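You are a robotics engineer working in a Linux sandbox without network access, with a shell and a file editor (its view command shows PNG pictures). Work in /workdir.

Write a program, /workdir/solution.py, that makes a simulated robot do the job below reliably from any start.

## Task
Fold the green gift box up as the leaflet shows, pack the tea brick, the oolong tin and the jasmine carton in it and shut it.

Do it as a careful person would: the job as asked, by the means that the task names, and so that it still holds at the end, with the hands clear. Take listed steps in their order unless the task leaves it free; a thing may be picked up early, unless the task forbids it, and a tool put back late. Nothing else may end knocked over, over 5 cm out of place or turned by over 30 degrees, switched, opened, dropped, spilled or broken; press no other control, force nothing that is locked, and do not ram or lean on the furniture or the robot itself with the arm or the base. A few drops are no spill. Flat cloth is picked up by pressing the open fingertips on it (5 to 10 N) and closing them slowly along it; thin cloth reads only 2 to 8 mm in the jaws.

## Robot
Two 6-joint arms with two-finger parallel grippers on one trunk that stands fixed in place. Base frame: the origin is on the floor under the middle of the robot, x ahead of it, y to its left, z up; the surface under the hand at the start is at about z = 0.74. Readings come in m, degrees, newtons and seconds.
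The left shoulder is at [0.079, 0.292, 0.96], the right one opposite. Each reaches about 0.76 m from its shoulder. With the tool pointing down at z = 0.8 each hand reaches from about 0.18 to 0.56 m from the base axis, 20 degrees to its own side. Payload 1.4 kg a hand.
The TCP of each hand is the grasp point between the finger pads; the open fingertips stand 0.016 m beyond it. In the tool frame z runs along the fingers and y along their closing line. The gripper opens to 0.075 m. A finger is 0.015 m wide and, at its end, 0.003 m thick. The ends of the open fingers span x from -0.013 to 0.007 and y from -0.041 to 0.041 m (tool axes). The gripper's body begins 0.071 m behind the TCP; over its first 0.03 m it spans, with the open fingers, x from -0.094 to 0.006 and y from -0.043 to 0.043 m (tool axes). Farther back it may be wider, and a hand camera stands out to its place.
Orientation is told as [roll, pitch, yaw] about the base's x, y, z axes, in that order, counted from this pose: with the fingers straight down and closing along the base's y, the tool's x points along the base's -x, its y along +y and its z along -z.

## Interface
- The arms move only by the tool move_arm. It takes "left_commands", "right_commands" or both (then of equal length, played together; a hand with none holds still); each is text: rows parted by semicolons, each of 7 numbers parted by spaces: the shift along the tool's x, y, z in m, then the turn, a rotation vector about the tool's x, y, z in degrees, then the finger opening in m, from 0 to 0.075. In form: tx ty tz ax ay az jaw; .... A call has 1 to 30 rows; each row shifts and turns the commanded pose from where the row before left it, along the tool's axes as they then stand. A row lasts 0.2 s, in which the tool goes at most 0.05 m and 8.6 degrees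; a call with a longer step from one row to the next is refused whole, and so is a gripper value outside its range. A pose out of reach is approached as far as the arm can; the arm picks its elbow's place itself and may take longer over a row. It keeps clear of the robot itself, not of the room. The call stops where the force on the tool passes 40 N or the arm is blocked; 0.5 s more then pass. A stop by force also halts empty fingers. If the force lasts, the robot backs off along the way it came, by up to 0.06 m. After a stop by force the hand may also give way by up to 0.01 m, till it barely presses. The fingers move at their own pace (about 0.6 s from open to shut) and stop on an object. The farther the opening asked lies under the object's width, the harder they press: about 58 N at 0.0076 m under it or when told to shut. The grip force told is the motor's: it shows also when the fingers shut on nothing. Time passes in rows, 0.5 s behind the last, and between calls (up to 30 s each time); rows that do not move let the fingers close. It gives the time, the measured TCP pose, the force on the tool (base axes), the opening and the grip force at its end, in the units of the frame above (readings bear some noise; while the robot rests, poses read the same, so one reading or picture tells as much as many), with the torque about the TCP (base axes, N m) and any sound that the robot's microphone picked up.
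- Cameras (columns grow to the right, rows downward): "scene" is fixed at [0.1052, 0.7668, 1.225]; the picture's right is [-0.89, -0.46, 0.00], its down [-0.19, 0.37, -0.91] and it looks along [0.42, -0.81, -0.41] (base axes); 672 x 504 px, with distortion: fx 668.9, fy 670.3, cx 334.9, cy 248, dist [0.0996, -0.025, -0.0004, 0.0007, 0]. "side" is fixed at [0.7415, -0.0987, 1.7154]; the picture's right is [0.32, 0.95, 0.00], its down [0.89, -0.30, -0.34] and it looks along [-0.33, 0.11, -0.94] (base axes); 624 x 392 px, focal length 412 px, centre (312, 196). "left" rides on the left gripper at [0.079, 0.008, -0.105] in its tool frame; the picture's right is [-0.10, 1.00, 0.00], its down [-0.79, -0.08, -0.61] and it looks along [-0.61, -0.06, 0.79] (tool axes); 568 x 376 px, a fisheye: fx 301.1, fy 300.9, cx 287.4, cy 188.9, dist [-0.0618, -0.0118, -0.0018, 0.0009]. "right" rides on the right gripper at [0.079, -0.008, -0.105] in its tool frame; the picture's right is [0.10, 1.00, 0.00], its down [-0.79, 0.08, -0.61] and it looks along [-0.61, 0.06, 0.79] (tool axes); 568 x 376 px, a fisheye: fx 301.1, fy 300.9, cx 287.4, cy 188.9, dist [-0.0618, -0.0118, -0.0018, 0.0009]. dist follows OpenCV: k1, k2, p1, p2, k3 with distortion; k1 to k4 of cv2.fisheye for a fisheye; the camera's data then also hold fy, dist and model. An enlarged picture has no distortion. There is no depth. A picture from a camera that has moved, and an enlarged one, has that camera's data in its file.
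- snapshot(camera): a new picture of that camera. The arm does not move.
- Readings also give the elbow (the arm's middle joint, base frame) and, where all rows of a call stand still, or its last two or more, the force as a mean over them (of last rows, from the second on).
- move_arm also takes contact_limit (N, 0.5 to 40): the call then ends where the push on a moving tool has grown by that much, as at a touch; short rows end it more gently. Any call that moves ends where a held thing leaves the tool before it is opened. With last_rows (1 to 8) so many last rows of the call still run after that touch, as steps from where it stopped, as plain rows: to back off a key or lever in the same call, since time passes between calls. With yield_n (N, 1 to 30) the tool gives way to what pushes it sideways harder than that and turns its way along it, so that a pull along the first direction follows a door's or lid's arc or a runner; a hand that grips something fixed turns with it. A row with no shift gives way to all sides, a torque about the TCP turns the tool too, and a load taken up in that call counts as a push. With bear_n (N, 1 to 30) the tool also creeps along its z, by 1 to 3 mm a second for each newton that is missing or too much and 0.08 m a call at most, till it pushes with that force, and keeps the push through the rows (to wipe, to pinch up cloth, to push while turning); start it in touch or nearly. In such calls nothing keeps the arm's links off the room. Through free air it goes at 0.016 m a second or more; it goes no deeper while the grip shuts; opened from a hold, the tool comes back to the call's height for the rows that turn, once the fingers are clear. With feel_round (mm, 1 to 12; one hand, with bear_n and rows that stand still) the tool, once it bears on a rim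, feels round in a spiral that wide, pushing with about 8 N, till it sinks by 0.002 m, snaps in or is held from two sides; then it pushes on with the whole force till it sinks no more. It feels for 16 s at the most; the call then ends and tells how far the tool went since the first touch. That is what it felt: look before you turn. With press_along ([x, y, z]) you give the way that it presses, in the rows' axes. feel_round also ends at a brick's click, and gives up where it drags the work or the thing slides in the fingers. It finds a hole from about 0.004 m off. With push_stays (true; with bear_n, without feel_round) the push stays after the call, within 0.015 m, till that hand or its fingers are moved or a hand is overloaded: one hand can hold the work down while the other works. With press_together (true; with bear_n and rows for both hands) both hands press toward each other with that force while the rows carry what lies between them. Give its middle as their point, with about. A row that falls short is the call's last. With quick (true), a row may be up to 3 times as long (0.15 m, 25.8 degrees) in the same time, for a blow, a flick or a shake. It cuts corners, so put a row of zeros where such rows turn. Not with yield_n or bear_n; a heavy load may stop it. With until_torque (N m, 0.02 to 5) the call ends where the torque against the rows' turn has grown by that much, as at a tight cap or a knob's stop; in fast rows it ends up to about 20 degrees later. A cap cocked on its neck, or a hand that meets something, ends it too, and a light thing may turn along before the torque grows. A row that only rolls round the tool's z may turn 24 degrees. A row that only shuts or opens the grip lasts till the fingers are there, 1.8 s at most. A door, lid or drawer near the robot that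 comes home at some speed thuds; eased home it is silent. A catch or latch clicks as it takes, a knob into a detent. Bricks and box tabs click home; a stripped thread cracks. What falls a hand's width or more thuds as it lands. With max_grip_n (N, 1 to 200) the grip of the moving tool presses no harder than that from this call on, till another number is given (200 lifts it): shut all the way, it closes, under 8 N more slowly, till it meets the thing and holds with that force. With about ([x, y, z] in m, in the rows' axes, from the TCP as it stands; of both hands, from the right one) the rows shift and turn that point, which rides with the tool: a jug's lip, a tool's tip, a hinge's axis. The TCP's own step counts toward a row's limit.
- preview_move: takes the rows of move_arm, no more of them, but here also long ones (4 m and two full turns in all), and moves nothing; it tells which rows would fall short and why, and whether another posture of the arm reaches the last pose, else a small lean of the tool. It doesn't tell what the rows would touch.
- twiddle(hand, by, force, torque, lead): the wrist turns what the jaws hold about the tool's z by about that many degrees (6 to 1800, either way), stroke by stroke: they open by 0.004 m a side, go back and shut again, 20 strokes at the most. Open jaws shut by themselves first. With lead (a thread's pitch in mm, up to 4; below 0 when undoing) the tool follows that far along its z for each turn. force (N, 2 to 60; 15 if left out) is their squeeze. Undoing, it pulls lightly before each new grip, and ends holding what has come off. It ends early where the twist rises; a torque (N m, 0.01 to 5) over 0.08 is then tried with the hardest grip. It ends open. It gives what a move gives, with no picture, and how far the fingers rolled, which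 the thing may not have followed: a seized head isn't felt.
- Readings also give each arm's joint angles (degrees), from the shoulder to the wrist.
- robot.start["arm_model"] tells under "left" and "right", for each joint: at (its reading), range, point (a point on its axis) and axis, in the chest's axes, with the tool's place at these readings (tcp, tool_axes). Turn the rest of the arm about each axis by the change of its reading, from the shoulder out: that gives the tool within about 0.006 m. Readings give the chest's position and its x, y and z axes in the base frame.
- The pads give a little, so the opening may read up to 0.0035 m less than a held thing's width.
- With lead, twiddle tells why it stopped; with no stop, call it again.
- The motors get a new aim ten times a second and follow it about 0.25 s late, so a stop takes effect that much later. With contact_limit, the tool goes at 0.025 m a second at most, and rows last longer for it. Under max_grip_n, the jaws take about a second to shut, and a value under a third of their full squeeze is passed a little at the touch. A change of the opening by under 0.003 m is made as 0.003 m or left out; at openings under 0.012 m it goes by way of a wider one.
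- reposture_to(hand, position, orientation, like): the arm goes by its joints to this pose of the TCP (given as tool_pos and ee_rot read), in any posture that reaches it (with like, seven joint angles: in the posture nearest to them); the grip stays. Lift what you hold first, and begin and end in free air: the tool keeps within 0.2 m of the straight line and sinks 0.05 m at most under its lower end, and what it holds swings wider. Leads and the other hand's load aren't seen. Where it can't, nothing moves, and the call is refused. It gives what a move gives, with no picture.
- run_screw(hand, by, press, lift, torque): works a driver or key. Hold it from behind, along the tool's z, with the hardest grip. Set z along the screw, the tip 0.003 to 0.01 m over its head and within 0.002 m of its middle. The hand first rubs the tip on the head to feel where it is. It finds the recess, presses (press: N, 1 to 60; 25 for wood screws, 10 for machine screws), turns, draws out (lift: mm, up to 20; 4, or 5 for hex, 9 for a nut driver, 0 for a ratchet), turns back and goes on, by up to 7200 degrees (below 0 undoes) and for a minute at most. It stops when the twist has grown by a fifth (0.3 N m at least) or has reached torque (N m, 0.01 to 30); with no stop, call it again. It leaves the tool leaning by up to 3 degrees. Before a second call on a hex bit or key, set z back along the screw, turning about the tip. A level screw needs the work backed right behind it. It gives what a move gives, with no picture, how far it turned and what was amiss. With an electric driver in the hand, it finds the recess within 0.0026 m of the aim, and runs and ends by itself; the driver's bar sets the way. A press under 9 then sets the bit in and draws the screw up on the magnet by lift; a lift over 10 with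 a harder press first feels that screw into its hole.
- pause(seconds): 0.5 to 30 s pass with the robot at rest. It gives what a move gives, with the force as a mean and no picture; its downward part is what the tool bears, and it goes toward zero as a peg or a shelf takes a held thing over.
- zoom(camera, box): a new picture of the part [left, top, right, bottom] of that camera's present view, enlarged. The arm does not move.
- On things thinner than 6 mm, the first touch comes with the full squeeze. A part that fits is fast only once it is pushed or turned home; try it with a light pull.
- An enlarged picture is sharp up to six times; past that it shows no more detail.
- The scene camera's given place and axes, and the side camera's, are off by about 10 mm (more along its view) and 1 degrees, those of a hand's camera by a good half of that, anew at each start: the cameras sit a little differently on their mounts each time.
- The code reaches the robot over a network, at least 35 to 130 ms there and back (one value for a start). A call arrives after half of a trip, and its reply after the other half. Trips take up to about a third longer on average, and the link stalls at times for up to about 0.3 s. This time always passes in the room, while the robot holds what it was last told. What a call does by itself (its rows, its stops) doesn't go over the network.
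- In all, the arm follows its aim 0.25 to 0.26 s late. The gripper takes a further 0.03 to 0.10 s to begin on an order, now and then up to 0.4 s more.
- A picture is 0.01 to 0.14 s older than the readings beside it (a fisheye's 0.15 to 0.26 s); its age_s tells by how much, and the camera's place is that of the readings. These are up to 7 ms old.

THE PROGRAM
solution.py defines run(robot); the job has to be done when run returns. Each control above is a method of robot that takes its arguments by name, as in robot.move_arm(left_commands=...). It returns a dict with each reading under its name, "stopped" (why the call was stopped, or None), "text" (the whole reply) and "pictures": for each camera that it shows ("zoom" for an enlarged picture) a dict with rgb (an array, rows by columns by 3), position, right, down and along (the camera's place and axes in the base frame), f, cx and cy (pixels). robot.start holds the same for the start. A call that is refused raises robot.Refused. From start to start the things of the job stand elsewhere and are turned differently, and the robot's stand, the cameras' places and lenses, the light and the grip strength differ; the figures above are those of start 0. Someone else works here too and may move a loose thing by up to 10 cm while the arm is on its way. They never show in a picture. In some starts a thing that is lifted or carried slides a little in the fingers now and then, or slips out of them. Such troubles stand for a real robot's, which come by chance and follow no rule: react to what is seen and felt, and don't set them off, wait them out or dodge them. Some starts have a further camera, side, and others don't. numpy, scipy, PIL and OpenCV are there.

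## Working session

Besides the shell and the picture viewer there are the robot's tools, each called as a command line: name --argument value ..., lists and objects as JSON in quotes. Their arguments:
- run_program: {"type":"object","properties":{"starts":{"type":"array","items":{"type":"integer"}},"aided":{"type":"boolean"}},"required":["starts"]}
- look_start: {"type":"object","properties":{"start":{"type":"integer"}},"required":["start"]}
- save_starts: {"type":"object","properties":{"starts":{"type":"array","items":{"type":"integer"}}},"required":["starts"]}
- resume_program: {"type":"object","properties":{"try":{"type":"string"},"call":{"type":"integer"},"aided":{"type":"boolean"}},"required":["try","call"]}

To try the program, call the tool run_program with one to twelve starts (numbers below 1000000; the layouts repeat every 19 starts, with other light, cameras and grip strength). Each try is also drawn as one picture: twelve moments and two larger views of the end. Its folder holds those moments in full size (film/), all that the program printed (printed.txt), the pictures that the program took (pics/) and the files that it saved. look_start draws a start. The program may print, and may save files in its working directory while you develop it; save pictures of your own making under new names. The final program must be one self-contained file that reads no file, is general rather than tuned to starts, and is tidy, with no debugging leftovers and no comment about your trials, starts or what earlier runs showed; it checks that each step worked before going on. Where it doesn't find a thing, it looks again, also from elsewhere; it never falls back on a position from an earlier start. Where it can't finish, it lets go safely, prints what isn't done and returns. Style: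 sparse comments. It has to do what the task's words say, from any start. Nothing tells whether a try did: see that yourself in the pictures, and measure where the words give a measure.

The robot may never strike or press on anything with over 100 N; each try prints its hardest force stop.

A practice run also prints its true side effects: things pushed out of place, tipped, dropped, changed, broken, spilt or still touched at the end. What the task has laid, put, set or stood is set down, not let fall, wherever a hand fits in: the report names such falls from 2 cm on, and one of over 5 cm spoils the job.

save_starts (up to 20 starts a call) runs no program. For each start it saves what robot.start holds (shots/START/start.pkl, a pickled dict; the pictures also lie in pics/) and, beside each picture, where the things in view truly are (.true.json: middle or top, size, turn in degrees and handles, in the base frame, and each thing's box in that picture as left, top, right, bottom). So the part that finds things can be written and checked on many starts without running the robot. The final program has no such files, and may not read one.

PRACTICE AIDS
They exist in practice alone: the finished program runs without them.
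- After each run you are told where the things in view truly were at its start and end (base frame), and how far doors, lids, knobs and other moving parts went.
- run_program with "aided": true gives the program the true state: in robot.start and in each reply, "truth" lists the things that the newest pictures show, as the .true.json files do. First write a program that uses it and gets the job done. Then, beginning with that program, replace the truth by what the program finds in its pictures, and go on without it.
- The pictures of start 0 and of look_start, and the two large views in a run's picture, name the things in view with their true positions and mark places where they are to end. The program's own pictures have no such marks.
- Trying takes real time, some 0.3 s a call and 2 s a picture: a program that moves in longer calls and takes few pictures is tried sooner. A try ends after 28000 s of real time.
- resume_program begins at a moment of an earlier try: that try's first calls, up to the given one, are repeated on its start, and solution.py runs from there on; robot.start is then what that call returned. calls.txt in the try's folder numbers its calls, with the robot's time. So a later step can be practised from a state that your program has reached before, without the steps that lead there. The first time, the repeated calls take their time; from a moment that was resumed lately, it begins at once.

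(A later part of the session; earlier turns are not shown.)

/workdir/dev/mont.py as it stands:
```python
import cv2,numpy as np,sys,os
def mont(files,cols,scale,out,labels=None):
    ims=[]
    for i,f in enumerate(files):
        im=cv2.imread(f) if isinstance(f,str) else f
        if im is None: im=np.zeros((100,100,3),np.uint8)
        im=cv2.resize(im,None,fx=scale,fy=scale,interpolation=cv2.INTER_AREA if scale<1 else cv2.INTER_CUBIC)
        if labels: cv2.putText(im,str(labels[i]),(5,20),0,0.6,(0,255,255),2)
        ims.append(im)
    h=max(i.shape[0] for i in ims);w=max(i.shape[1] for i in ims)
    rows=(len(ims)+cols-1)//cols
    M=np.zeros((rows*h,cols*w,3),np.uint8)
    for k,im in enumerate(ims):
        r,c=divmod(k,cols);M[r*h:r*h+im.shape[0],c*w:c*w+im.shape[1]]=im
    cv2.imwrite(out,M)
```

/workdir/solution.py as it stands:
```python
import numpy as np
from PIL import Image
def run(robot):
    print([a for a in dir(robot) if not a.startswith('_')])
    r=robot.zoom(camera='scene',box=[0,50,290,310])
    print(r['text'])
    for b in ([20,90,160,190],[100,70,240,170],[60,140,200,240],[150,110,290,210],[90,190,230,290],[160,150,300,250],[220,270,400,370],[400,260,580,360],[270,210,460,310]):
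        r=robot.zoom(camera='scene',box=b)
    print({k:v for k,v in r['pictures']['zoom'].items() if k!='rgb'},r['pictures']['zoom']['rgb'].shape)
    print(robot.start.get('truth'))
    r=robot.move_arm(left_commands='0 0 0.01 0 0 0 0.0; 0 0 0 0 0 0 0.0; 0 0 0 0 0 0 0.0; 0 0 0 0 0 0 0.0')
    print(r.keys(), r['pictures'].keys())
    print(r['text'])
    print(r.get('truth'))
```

View /workdir/view/leaf.png

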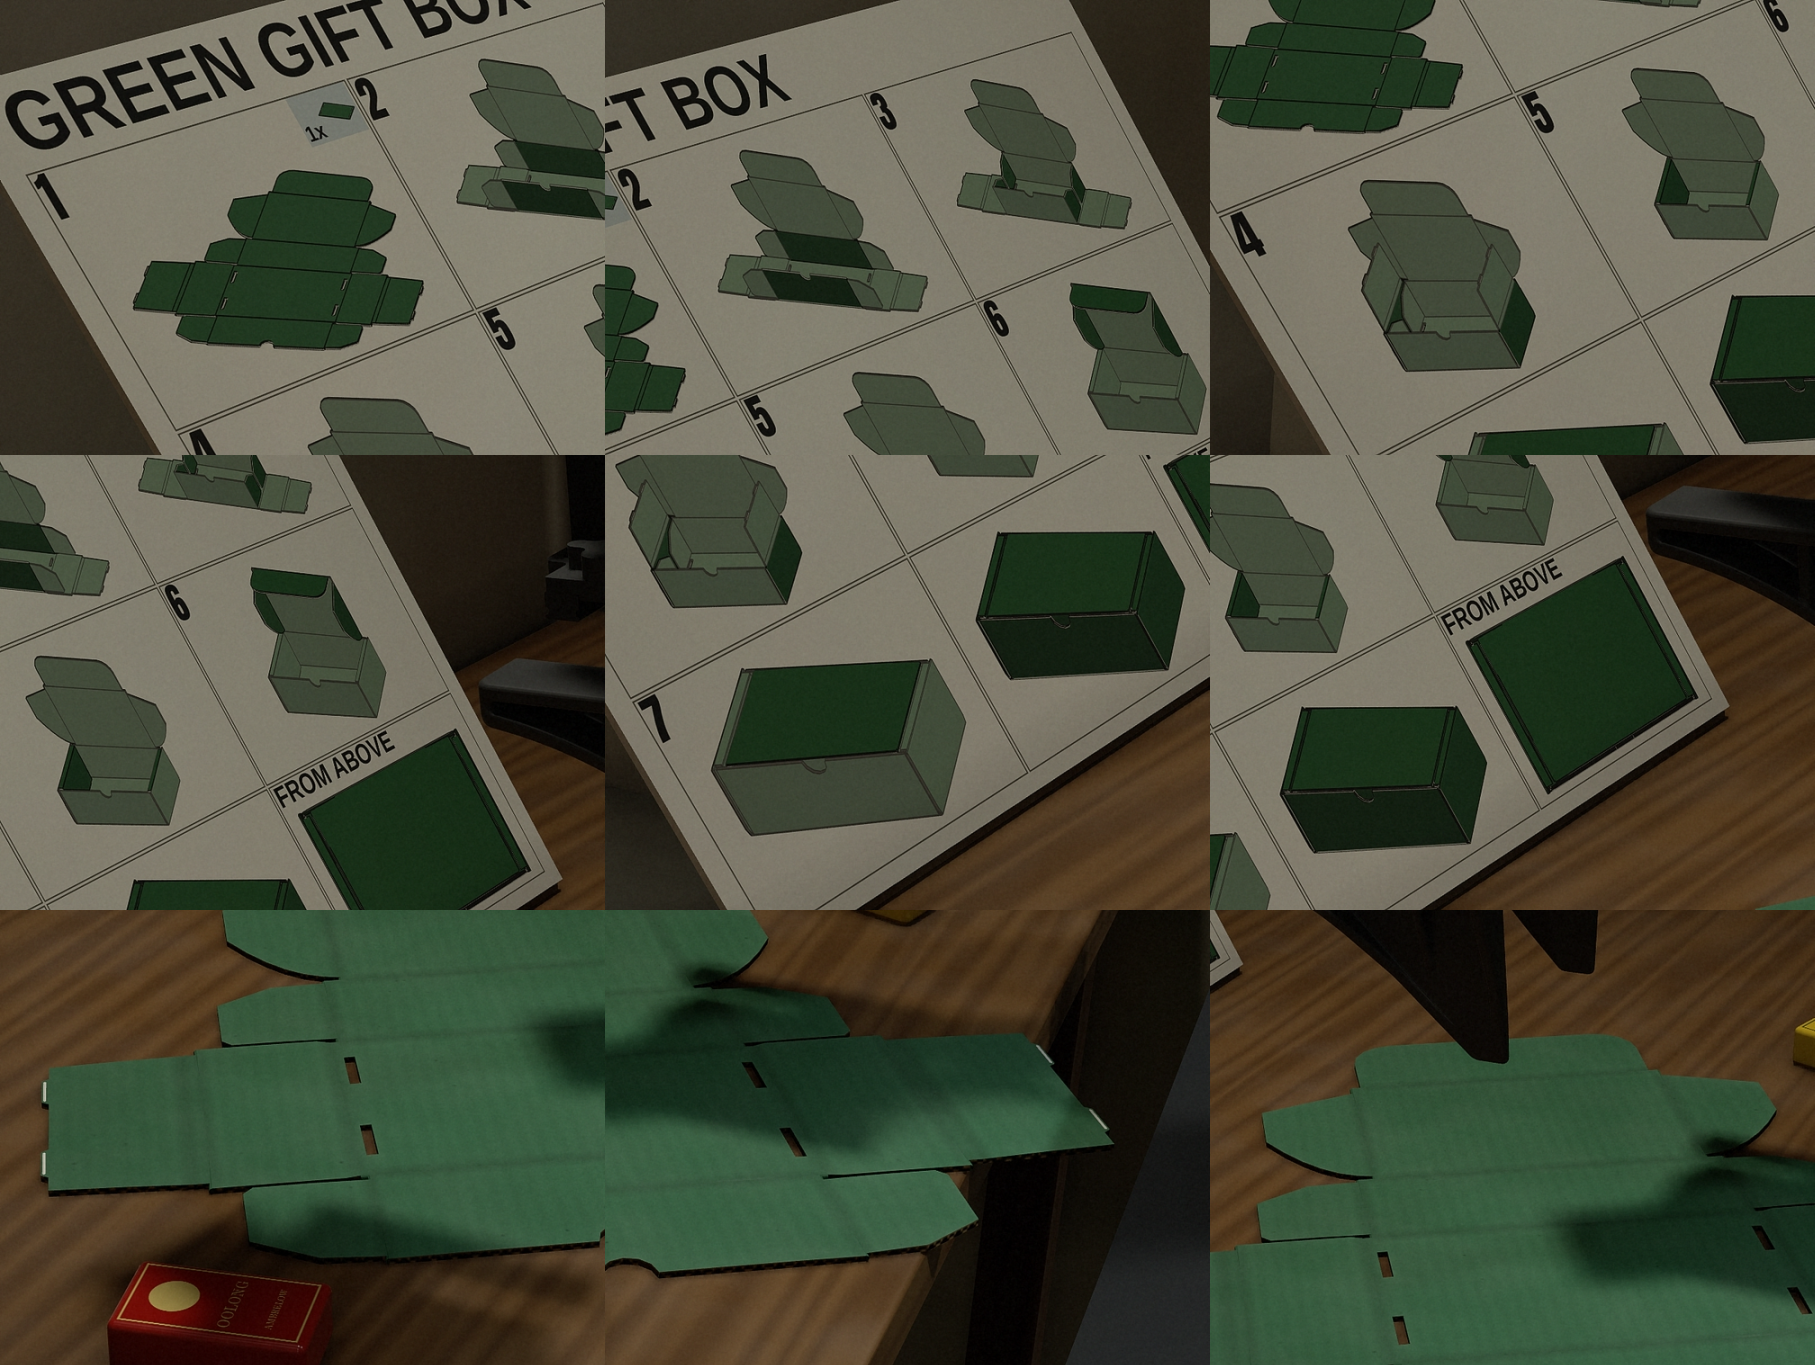

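View /workdir/runs/002_start0/film.png

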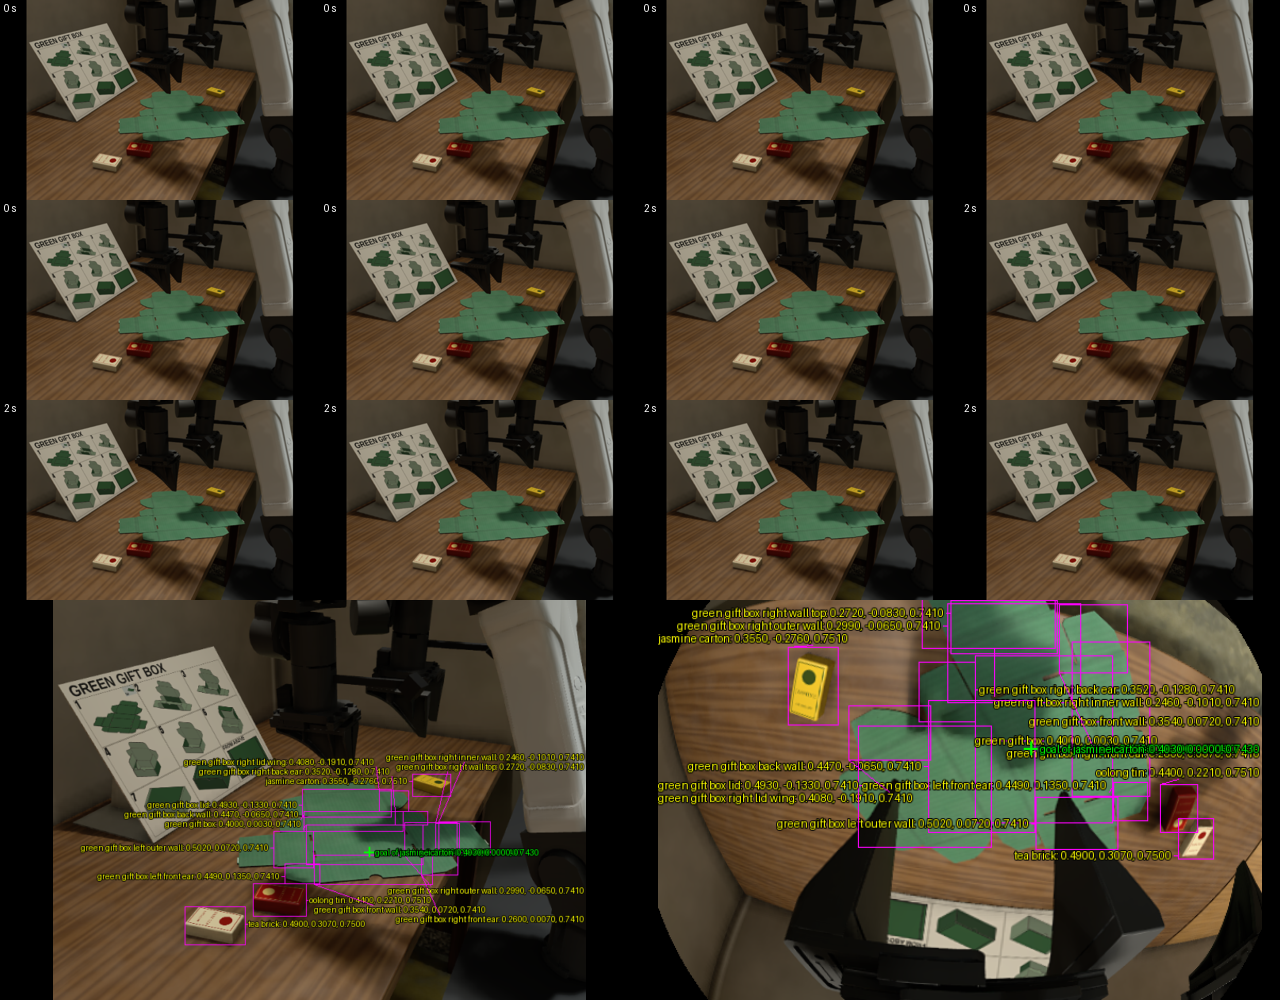

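```bash
cd /workdir; pip list 2>/dev/null | head -30; which gcc g++ cc clang
cat > dev/kin.py <<'E'
import numpy as np
from scipy.spatial.transform import Rotation as Rot
R0=np.diag([-1.,1.,-1.])
def rv(v): return Rot.from_rotvec(v).as_matrix()
def rot(ax,deg): 
    ax=np.asarray(ax,float); return rv(ax/np.linalg.norm(ax)*np.radians(deg))
def logR(R): return Rot.from_matrix(R).as_rotvec()
def rpy2R(e): return Rot.from_euler('xyz',e,degrees=True).as_matrix()@R0
def R2rpy(R): return Rot.from_matrix(R@R0).as_euler('xyz',degrees=True)
def T(R=np.eye(3),p=(0,0,0)):
    M=np.eye(4);M[:3,:3]=R;M[:3,3]=p;return M
def inv(M): return T(M[:3,:3].T,-M[:3,:3].T@M[:3,3])
X,Y,Z=np.eye(3)
def rodr(a,t):
    K=np.array([[0,-a[2],a[1]],[a[2],0,-a[0]],[-a[1],a[0],0]])
    return np.eye(3)+np.sin(t)*K+(1-np.cos(t))*K@K
class Chain:
    def __init__(s,m,chest):
        k=[0,1,3,4,5,6]
        s.at=np.radians(np.array(m['at'])[k]);s.rng=np.radians(np.array(m['range'])[k])
        s.pt=np.array(m['point'])[k]+chest;ax=np.array(m['axis'])[k];s.ax=ax/np.linalg.norm(ax,axis=1)[:,None]
        s.tool=T(Rot.from_matrix(np.array(m['tool_axes']).T).as_matrix(),np.array(m['tcp'])+chest)
    def fk(s,q,full=False):
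        R=np.eye(3);p=np.zeros(3);P=[];A=[]
        for i in range(6):
            P.append(R@s.pt[i]+p);A.append(R@s.ax[i])
            r=rodr(s.ax[i],q[i]-s.at[i]);p=p+R@(s.pt[i]-r@s.pt[i]);R=R@r
        M=T(R,p)@s.tool
        if not full: return M
        P=np.array(P);A=np.array(A)
        return M,np.r_[np.cross(A,M[:3,3]-P).T,A.T],P
    def ik(s,M,q=None):
        q=(s.at if q is None else q).copy()
        for it in range(60):
            F,J,_=s.fk(q,True)
            e=np.r_[M[:3,3]-F[:3,3],0.2*logR(M[:3,:3]@F[:3,:3].T)];J[3:]*=0.2
            if np.linalg.norm(e)<1e-5: break
            d=np.linalg.solve(J.T@J+1e-5*np.eye(6),J.T@e);d*=min(1,0.4/np.abs(d).max())
            q=np.clip(q+d,s.rng[:,0],s.rng[:,1])
        return q,np.linalg.norm(e)
E
cat > dev/lib0.py <<'E'
import pickle,time
class Bot:
    def __init__(s,robot):
        s.r=robot;s.last=robot.start;s.log=[]
        s.cmd={h:s.read(h) for h in ('left','right')}
        s.jaw={h:robot.start[h+'_grip_width'] for h in ('left','right')}
        s.tr={};s.note(robot.start,'start',{})
    def note(s,r,name,kw):
        s.last=r
        for t in r.get('truth') or []: s.tr[t['name'].replace('green gift box ','')]=dict(t,clock=r.get('clock'))
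        s.log.append((name,kw,{k:v for k,v in r.items() if k!='pictures'},{h:m.copy() for h,m in s.cmd.items()}))
        return r
    def read(s,h): return T(rpy2R(s.last[h+'_ee_rot']),s.last[h+'_tool_pos'])
    def snap(s,c):
        l=s.last;r=s.note(s.r.snapshot(camera=c),'snap',{'camera':c});s.last={**l,**r};return r
    def zoom(s,c,box):
        l=s.last;r=s.note(s.r.zoom(camera=c,box=[float(b) for b in box]),'zoom',{'camera':c});s.last={**l,**r};return r
    def go(s,left=None,right=None,jl=None,jr=None,step=0.03,turn=7.,hold=0,**kw):
        way={h:(w if isinstance(w,list) else [w]) for h,w in (('left',left),('right',right)) if w is not None}
        jaw={'left':jl,'right':jr}
        for h in jaw:
            if jaw[h] is not None:
                s.jaw[h]=jaw[h];way.setdefault(h,[s.cmd[h]])
        n=max(len(w) for w in way.values())
        for h in way: way[h]=way[h]+[way[h][-1]]*(n-len(way[h]))
        seq={h:[s.cmd[h]] for h in way}
        for i in range(n):
            k=1
            for h in way:
                a,b=seq[h][-1],way[h][i]
                k=max(k,np.linalg.norm(b[:3,3]-a[:3,3])/step,np.degrees(np.linalg.norm(logR(a[:3,:3].T@b[:3,:3])))/turn)
            k=int(np.ceil(k-1e-6))
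            for h in way:
                a,b=seq[h][-1],way[h][i];w=logR(a[:3,:3].T@b[:3,:3])
                seq[h]+=[T(a[:3,:3]@rv(w*j/k),a[:3,3]+(b[:3,3]-a[:3,3])*j/k) for j in range(1,k+1)]
        for h in way: seq[h]+=[seq[h][-1]]*hold
        N=len(seq[h])-1
        for i in range(0,N,30):
            args={}
            for h in way:
                rows=[]
                for j in range(i,min(N,i+30)):
                    d=inv(seq[h][j])@seq[h][j+1]
                    rows.append(' '.join('%.6f'%v for v in np.r_[d[:3,3],np.degrees(logR(d[:3,:3])),s.jaw[h]]))
                args[h+'_commands']=';'.join(rows);s.cmd[h]=seq[h][min(N,i+30)]
            r=s.note(s.r.move_arm(**args,**kw),'move',kw)
            if r['stopped']:
                print('STOPPED',r['stopped'],'|',[l for l in r['text'].split('\n') if not l.startswith(('left','right','chest','clock'))])
                for h in way: s.cmd[h]=s.read(h)
                break
        else:
            x=[l for l in r['text'].split('\n') if not l.startswith(('left','right','chest','clock'))]
            if x: print('TEXT',x)
        return r
    def show(s,h,tag=''):
        m=s.read(h);c=s.cmd[h]
        print(tag,len(s.log)-1,h[0],'pos',m[:3,3].round(4),'err mm',((m[:3,3]-c[:3,3])*1e3).round(1),'deg',np.degrees(logR(m[:3,:3]@c[:3,:3].T)).round(1),'F',s.last[h+'_contact_force'],'g',s.last[h+'_grip_width'],s.last[h+'_finger_force'])
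    def angles(s,*names):
        t={t['name'].replace('green gift box ',''):t for t in s.last.get('truth') or []}
        b=t.get('green gift box',{})
        print('   ',b.get('centre'),b.get('yaw'),b.get('tilt'),{''.join(w[0] for w in n.split())+n[-1]:v['now'] for n,v in t.items() if 'now' in v and (abs(v['now'])>0.5 or n in names)})
    def save(s): pickle.dump(s.log,open('log.pkl','wb'))
np.set_printoptions(suppress=True,precision=4,linewidth=200)
E
cat > dev/mk.sh <<'E'
#!/bin/bash
cd /workdir/dev; cat kin.py lib0.py "$@" > ../solution.py
E
chmod +x dev/mk.sh
cat > dev/e1.py <<'E'
def run(robot):
    b=Bot(robot);t0=time.time()
    P=lambda p,e:T(rpy2R(e),p)
    b.go(right=P([0.3,-0.35,1.0],[0,0,0]),left=P([0.38,0.28,0.95],[0,0,0]));b.show('left');b.show('right')
    def zoomat(c,p,w):
        cam=robot.start['pictures'][c];d=np.array(p)-cam['position'];u=cam['cx']+cam['f']*(d@cam['right'])/(d@cam['along']);v=cam['cy']+cam['f']*(d@cam['down'])/(d@cam['along'])
        H,W=cam['rgb'].shape[:2];h=w*H/W
        u=np.clip(u,w/2,W-w/2);v=np.clip(v,h/2,H-h/2)
        b.zoom(c,[u-w/2,v-h/2,u+w/2,v+h/2])
    for yaw in (27,-18,-63,72):
        b.go(left=P([0.38,0.24,0.90],[0,0,yaw]));b.show('left')
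        zoomat('scene',[0.38,0.24,0.97],380)
    b.go(left=P([0.38,0.24,0.90],[0,0,-63]),jl=0.0,hold=4);b.show('left')
    zoomat('scene',[0.38,0.24,0.97],380)
    zoomat('scene',[0.38,0.24,0.91],120)
    b.snap('left')
    b.go(left=P([0.38,0.24,0.90],[0,0,27]));b.show('left')
    zoomat('scene',[0.38,0.24,0.91],120)
    # does the commanded pose persist?
    for i in range(4):
        b.go(left=b.cmd['left']);b.show('left','still')
    for d in (0.001,0.001,0.001,0.001,-0.001,-0.001,-0.001,-0.001,-0.001,-0.001):
        b.go(left=T(p=[d,0,d])@b.cmd['left']);b.show('left','small')
    print(time.time()-t0,b.last['clock'])
    b.save()
E
dev/mk.sh e1.py
```

```text
which: no gcc in (/usr/local/sbin:/usr/local/bin:/usr/sbin:/usr/bin:/sbin:/bin)
which: no g++ in (/usr/local/sbin:/usr/local/bin:/usr/sbin:/usr/bin:/sbin:/bin)
which: no cc in (/usr/local/sbin:/usr/local/bin:/usr/sbin:/usr/bin:/sbin:/bin)
which: no clang in (/usr/local/sbin:/usr/local/bin:/usr/sbin:/usr/bin:/sbin:/bin)
```

run_program --starts '[0]' --aided true

```text
start 0: the program ran to its end; ended at 33 s after 29 calls; force stops 0; side effects: none; picture: runs/003_start0/film.png
truly, at the start (base frame, m): green gift box middle [0.4, 0.003, 0.741], turned -146.0 degrees; tea brick middle [0.49, 0.307, 0.75], turned 99.0 degrees; green gift box inside top [0.403, 0.0, 0.743], turned -146.0 degrees; oolong tin middle [0.44, 0.221, 0.751], turned -76.0 degrees; jasmine carton middle [0.355, -0.276, 0.751], turned 75.0 degrees; green gift box right outer wall middle [0.299, -0.065, 0.741], turned to -0.0 degrees (shut 90.0, open 0.0); green gift box right back ear middle [0.352, -0.128, 0.741], turned to 0.0 degrees (shut 90.0, open 0.0); green gift box right wall top middle [0.272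, -0.083, 0.741], turned to -0.0 degrees (shut 90.0, open 0.0); green gift box right inner wall middle [0.246, -0.101, 0.741], turned to -0.0 degrees (shut 90.0, open 0.0); green gift box front wall middle [0.354, 0.072, 0.741], turned to 0.0 degrees (shut 90.0, open 0.0); green gift box left front ear middle [0.449, 0.135, 0.741], turned to -0.0 degrees (shut 90.0, open 0.0); green gift box right front ear middle [0.26, 0.007, 0.741], turned to -0.0 degrees (shut 90.0, open 0.0); green gift box back wall middle [0.447, -0.065, 0.741], turned to -0.0 degrees (shut 90.0, open 0.0); green gift box right lid wing middle [0.408, -0.191, 0.741], turned to 0.0 degrees (shut 90.0, open 0.0); green gift box left outer wall middle [0.502, 0.072, 0.741], turned to -0.0 degrees (shut 90.0, open 0.0); green gift box lid middle [0.493, -0.133, 0.741], turned to -0.0 degrees (shut 90.0, open 0.0)
truly, at the end (base frame, m): green gift box middle [0.4, 0.003, 0.741], turned -146.0 degrees; tea brick middle [0.49, 0.307, 0.75], turned 99.0 degrees; green gift box inside top [0.403, 0.0, 0.743], turned -146.0 degrees; oolong tin middle [0.44, 0.221, 0.751], turned -76.0 degrees; jasmine carton middle [0.355, -0.276, 0.751], turned 75.0 degrees; green gift box left front ear middle [0.449, 0.135, 0.741], turned to -0.0 degrees (shut 90.0, open 0.0); green gift box front wall middle [0.354, 0.072, 0.741], turned to 0.0 degrees (shut 90.0, open 0.0); green gift box left outer wall middle [0.502, 0.072, 0.741], turned to -0.0 degrees (shut 90.0, open 0.0); green gift box left wall top middle [0.529, 0.09, 0.741], turned to 0.0 degrees (shut 90.0, open 0.0); green gift box left inner wall middle [0.555, 0.108, 0.741], turned to 0.0 degrees (shut 90.0, open 0.0); green gift box right front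 ear middle [0.26, 0.007, 0.741], turned to -0.0 degrees (shut 90.0, open 0.0); green gift box right lid wing middle [0.408, -0.191, 0.741], turned to 0.0 degrees (shut 90.0, open 0.0); green gift box left back ear middle [0.54, 0.0, 0.741], turned to 0.0 degrees (shut 90.0, open 0.0); green gift box right back ear middle [0.352, -0.128, 0.741], turned to 0.0 degrees (shut 90.0, open 0.0); green gift box back wall middle [0.447, -0.065, 0.741], turned to -0.0 degrees (shut 90.0, open 0.0); green gift box right outer wall middle [0.299, -0.065, 0.741], turned to -0.0 degrees (shut 90.0, open 0.0)
truly, parts that move: green gift box right outer wall turns from 90 (shut) to 0 (open) degrees: -0 at the start, -0 to -0 on the way, -0 at the end; green gift box right back ear turns from 90 (shut) to 0 (open) degrees: 0 at the start, 0 to 0 on the way, 0 at the end; green gift box right wall top turns from 90 (shut) to 0 (open) degrees: -0 at the start, -0 to -0 on the way, -0 at the end; green gift box right inner wall turns from 90 (shut) to 0 (open) degrees: -0 at the start, -0 to -0 on the way, -0 at the end; green gift box front wall turns from 90 (shut) to 0 (open) degrees: 0 at the start, 0 to 0 on the way, 0 at the end; green gift box left front ear turns from 90 (shut) to 0 (open) degrees: -0 at the start, -0 to -0 on the way, -0 at the end; green gift box right front ear turns from 90 (shut) to 0 (open) degrees: -0 at the start, -0 to -0 on the way, -0 at the end; green gift box back wall turns from 90 (shut) to 0 (open) degrees: -0 at the start, -0 to -0 on the way, -0 at the end
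 1 l pos [0.378  0.278  0.9499] err mm [-2.  -2.  -0.1] deg [-0.1  0.2  0.1] F [0.0, -1.2, 0.3] g 0.075 0.0
 1 r pos [ 0.2989 -0.3522  0.9986] err mm [-1.1 -2.2 -1.4] deg [-0.6  0.3 -0.2] F [-3.6, 0.6, -4.0] g 0.075 0.1
 2 l pos [0.3799 0.2405 0.9019] err mm [-0.1  0.5  1.9] deg [-0.2 -0.2 -0.2] F [1.1, -0.5, 2.4] g 0.075 0.0
 4 l pos [0.3801 0.2402 0.9001] err mm [0.1 0.2 0.1] deg [-0.2 -0.2  0.1] F [-4.0, 0.6, -0.4] g 0.075 0.1
 6 l pos [0.3798 0.2407 0.8985] err mm [-0.2  0.7 -1.5] deg [0.1 0.  0.1] F [8.2, -1.6, 0.5] g 0.075 0.0
 8 l pos [0.3792 0.2383 0.899 ] err mm [-0.8 -1.7 -1. ] deg [ 0.   0.4 -0.4] F [3.6, 0.1, 0.6] g 0.075 0.0
 10 l pos [0.3794 0.2405 0.8986] err mm [-0.6  0.5 -1.4] deg [0.  0.1 0.3] F [2.6, 0.0, -0.1] g 0.0 44.3
 14 l pos [0.3792 0.2401 0.8984] err mm [-0.8  0.1 -1.6] deg [-0.   0.3 -0.4] F [-3.4, -0.1, -0.8] g 0.0 44.6
still 16 l pos [0.3794 0.2402 0.8984] err mm [-0.6  0.2 -1.6] deg [-0.   0.2 -0.5] F [0.6, -0.3, -0.1] g 0.0 44.7
still 17 l pos [0.3794 0.2402 0.8984] err mm [-0.6  0.2 -1.6] deg [-0.   0.2 -0.5] F [0.6, -0.1, -0.9] g 0.0 44.9
still 18 l pos [0.3794 0.2402 0.8984] err mm [-0.6  0.2 -1.6] deg [-0.   0.2 -0.5] F [0.7, 0.2, 0.3] g 0.0 44.5
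still 19 l pos [0.3794 0.2402 0.8984] err mm [-0.6  0.2 -1.6] deg [-0.   0.2 -0.5] F [1.1, 0.1, 0.0] g 0.0 44.9
small 20 l pos [0.3801 0.2398 0.8993] err mm [-0.9 -0.2 -1.7] deg [-0.   0.2 -0.5] F [-3.5, -0.1, -1.8] g 0.0 44.3
small 21 l pos [0.3814 0.2402 0.9013] err mm [-0.6  0.2 -0.7] deg [ 0.  -0.1 -0.3] F [3.1, -0.1, -0.3] g 0.0 44.9
small 22 l pos [0.3828 0.2393 0.9027] err mm [-0.2 -0.7 -0.3] deg [ 0.  -0.2 -0.3] F [-2.0, 1.5, 0.5] g 0.0 44.8
small 23 l pos [0.3839 0.2396 0.9044] err mm [-0.1 -0.4  0.4] deg [-0.  -0.4 -0.3] F [-2.0, -0.3, -0.5] g 0.0 44.6
small 24 l pos [0.384  0.2395 0.9044] err mm [ 1.  -0.5  1.4] deg [-0.  -0.4 -0.3] F [0.3, -0.8, -0.1] g 0.0 44.7
small 25 l pos [0.3821 0.2395 0.9025] err mm [ 0.1 -0.5  0.5] deg [ 0.  -0.  -0.3] F [2.9, 0.2, 2.5] g 0.0 43.9
small 26 l pos [0.3803 0.2398 0.901 ] err mm [-0.7 -0.2  0. ] deg [ 0.   0.4 -0.3] F [1.4, 0.0, 0.0] g 0.0 44.9
small 27 l pos [0.3793 0.2396 0.8992] err mm [-0.7 -0.4 -0.8] deg [ 0.   0.4 -0.3] F [2.8, -1.1, -0.3] g 0.0 44.0
small 28 l pos [0.3784 0.2401 0.898 ] err mm [-0.6  0.1 -1. ] deg [ 0.1  0.5 -0.3] F [3.1, -0.6, 0.1] g 0.0 44.1
small 29 l pos [0.3764 0.2399 0.8965] err mm [-1.6 -0.1 -1.5] deg [ 0.   0.6 -0.3] F [3.0, -0.5, 0.6] g 0.0 44.5
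15.28456163406372 33.2
```

```bash
cd /workdir; d=$(ls -d runs/* | tail -1); echo $d; cat $d/printed.txt; ls $d $d/pics; cd dev;  python3 -c "
from mont import *
import glob
f=sorted(glob.glob('../$d/pics/*.png'))[4:]
mont(f,3,0.9,'../view/a.png')
"
```

```text
runs/003_start0
 1 l pos [0.378  0.278  0.9499] err mm [-2.  -2.  -0.1] deg [-0.1  0.2  0.1] F [0.0, -1.2, 0.3] g 0.075 0.0
 1 r pos [ 0.2989 -0.3522  0.9986] err mm [-1.1 -2.2 -1.4] deg [-0.6  0.3 -0.2] F [-3.6, 0.6, -4.0] g 0.075 0.1
 2 l pos [0.3799 0.2405 0.9019] err mm [-0.1  0.5  1.9] deg [-0.2 -0.2 -0.2] F [1.1, -0.5, 2.4] g 0.075 0.0
 4 l pos [0.3801 0.2402 0.9001] err mm [0.1 0.2 0.1] deg [-0.2 -0.2  0.1] F [-4.0, 0.6, -0.4] g 0.075 0.1
 6 l pos [0.3798 0.2407 0.8985] err mm [-0.2  0.7 -1.5] deg [0.1 0.  0.1] F [8.2, -1.6, 0.5] g 0.075 0.0
 8 l pos [0.3792 0.2383 0.899 ] err mm [-0.8 -1.7 -1. ] deg [ 0.   0.4 -0.4] F [3.6, 0.1, 0.6] g 0.075 0.0
 10 l pos [0.3794 0.2405 0.8986] err mm [-0.6  0.5 -1.4] deg [0.  0.1 0.3] F [2.6, 0.0, -0.1] g 0.0 44.3
 14 l pos [0.3792 0.2401 0.8984] err mm [-0.8  0.1 -1.6] deg [-0.   0.3 -0.4] F [-3.4, -0.1, -0.8] g 0.0 44.6
still 16 l pos [0.3794 0.2402 0.8984] err mm [-0.6  0.2 -1.6] deg [-0.   0.2 -0.5] F [0.6, -0.3, -0.1] g 0.0 44.7
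still 17 l pos [0.3794 0.2402 0.8984] err mm [-0.6  0.2 -1.6] deg [-0.   0.2 -0.5] F [0.6, -0.1, -0.9] g 0.0 44.9
still 18 l pos [0.3794 0.2402 0.8984] err mm [-0.6  0.2 -1.6] deg [-0.   0.2 -0.5] F [0.7, 0.2, 0.3] g 0.0 44.5
still 19 l pos [0.3794 0.2402 0.8984] err mm [-0.6  0.2 -1.6] deg [-0.   0.2 -0.5] F [1.1, 0.1, 0.0] g 0.0 44.9
small 20 l pos [0.3801 0.2398 0.8993] err mm [-0.9 -0.2 -1.7] deg [-0.   0.2 -0.5] F [-3.5, -0.1, -1.8] g 0.0 44.3
small 21 l pos [0.3814 0.2402 0.9013] err mm [-0.6  0.2 -0.7] deg [ 0.  -0.1 -0.3] F [3.1, -0.1, -0.3] g 0.0 44.9
small 22 l pos [0.3828 0.2393 0.9027] err mm [-0.2 -0.7 -0.3] deg [ 0.  -0.2 -0.3] F [-2.0, 1.5, 0.5] g 0.0 44.8
small 23 l pos [0.3839 0.2396 0.9044] err mm [-0.1 -0.4  0.4] deg [-0.  -0.4 -0.3] F [-2.0, -0.3, -0.5] g 0.0 44.6
small 24 l pos [0.384  0.2395 0.9044] err mm [ 1.  -0.5  1.4] deg [-0.  -0.4 -0.3] F [0.3, -0.8, -0.1] g 0.0 44.7
small 25 l pos [0.3821 0.2395 0.9025] err mm [ 0.1 -0.5  0.5] deg [ 0.  -0.  -0.3] F [2.9, 0.2, 2.5] g 0.0 43.9
small 26 l pos [0.3803 0.2398 0.901 ] err mm [-0.7 -0.2  0. ] deg [ 0.   0.4 -0.3] F [1.4, 0.0, 0.0] g 0.0 44.9
small 27 l pos [0.3793 0.2396 0.8992] err mm [-0.7 -0.4 -0.8] deg [ 0.   0.4 -0.3] F [2.8, -1.1, -0.3] g 0.0 44.0
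small 28 l pos [0.3784 0.2401 0.898 ] err mm [-0.6  0.1 -1. ] deg [ 0.1  0.5 -0.3] F [3.1, -0.6, 0.1] g 0.0 44.1
small 29 l pos [0.3764 0.2399 0.8965] err mm [-1.6 -0.1 -1.5] deg [ 0.   0.6 -0.3] F [3.0, -0.5, 0.6] g 0.0 44.5
15.28456163406372 33.2
runs/003_start0:
calls.txt
film
film.png
log.pkl
pics
printed.txt
solution.py

runs/003_start0/pics:
000_left.json
000_left.png
000_right.json
000_right.png
000_scene.json
000_scene.png
000_side.json
000_side.png
003_zoom.json
003_zoom.png
006_zoom.json
006_zoom.png
008_zoom.json
008_zoom.png
011_zoom.json
011_zoom.png
014_zoom.json
014_zoom.png
015_zoom.json
015_zoom.png
016_left.json
016_left.png
018_zoom.json
018_zoom.png
```

View /workdir/view/a.png

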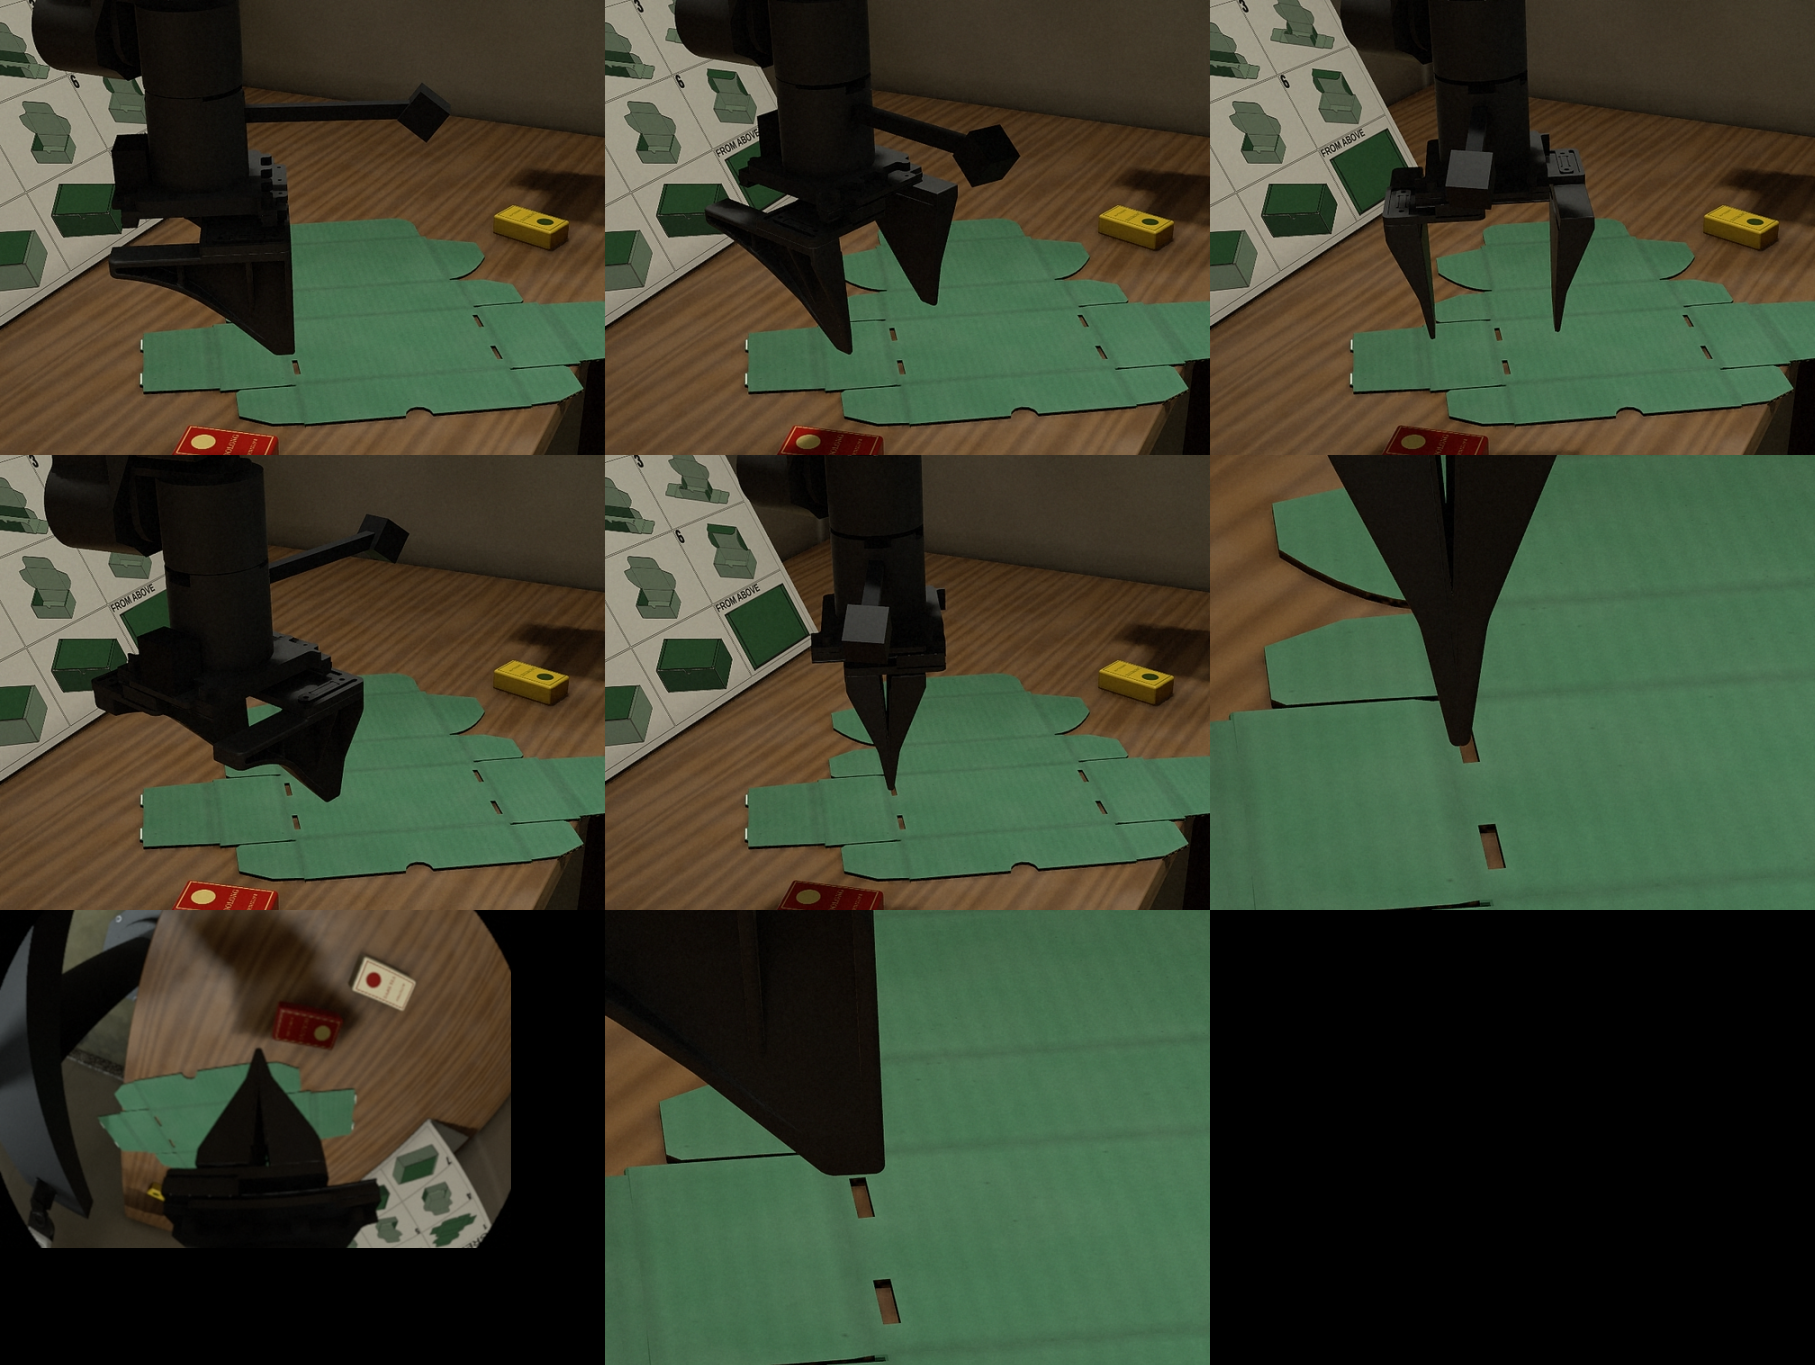

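```bash
cd /workdir; cat >> dev/lib0.py <<'E'
def tool(zdir,xdir):
    z=np.asarray(zdir,float);z=z/np.linalg.norm(z);x=np.asarray(xdir,float);x=x-z*(x@z);x/=np.linalg.norm(x)
    return np.c_[x,np.cross(z,x),z]
def tip(R,p,off=(0,0,0.016)): return T(R,np.asarray(p,float)-R@np.asarray(off))
def zoomat(b,c,p,w):
    cam=b.r.start['pictures'].get(c) or b.snap(c)['pictures'][c]
    d=np.array(p)-cam['position'];u=cam['cx']+cam['f']*(d@cam['right'])/(d@cam['along']);v=cam['cy']+cam['f']*(d@cam['down'])/(d@cam['along'])
    H,W=cam['rgb'].shape[:2];w=w*cam['f']/(d@cam['along']);h=w*H/W
    u=np.clip(u,w/2,W-w/2);v=np.clip(v,h/2,H-h/2)
    return b.zoom(c,[u-w/2,v-h/2,u+w/2,v+h/2])
def boxT(b):
    t=b.tr['green gift box'];return T(rot(Z,t['yaw']),[t['centre'][0],t['centre'][1],0.74])
def pt(M,p): return M[:3,:3]@np.asarray(p,float)+M[:3,3]
E
cat > dev/e2.py <<'E'
def run(robot):
    b=Bot(robot);B=boxT(b)
    RL=tool([0.35,0,-1],[-1,0,0]);RR=tool([0,0,-1],[1,0,0])
    b.go(left=B@tip(RL,[-0.05,0,0.1]),right=B@tip(RR,[0.05,-0.13,0.1]),jl=0,jr=0)
    b.go(left=B@tip(RL,[-0.05,0,0.02]),right=B@tip(RR,[0.05,-0.13,0.02]))
    for z in (0.012,0.008,0.004,0.0,-0.004,-0.008,-0.012):
        b.go(left=B@tip(RL,[-0.05,0,z]),right=B@tip(RR,[0.05,-0.13,z]));b.show('left',z);b.show('right',z)
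    zoomat(b,'scene',pt(B,[0,-0.05,0.02]),0.3);b.snap('side');b.angles()
    b.go(right=B@tip(RR,[0.05,-0.13,-0.004]));b.show('right')
    for y in (-0.12,-0.116,-0.112,-0.108,-0.104):
        b.go(right=B@tip(RR,[0.05,y,-0.004]));b.show('right',y);b.angles()
    zoomat(b,'side',pt(B,[0,-0.05,0.02]),0.3);b.angles()
    b.save()
E
dev/mk.sh e2.py
cat > dev/v.py <<'E'
import sys,glob,os
from mont import *
a=sys.argv[1:]
d=sorted(glob.glob('/workdir/runs/*'),key=lambda s:int(os.path.basename(s).split('_')[0]))[-1] if not a or a[0]=='.' else glob.glob(f'/workdir/runs/{int(a[0]):03d}_*')[0]
f=sorted(glob.glob(d+'/pics/*.png'),key=lambda s:int(os.path.basename(s).split('_')[0]))
f=[x for x in f if not os.path.basename(x).startswith('000')]
if len(a)>1: f=eval('f['+a[1]+']') if ':' in a[1] else [x for x in f if int(os.path.basename(x).split('_')[0]) in eval('['+a[1]+']')]
cols=int(a[2]) if len(a)>2 else 3;sc=float(a[3]) if len(a)>3 else 0.7
ims=[(255*(cv2.imread(x)/255.)**0.7).astype(np.uint8) for x in f]
mont(ims,cols,sc,'/workdir/view/a.png',[os.path.basename(x)[:-4] for x in f]);print(d,len(f))
E
```

```text
(no output)
```

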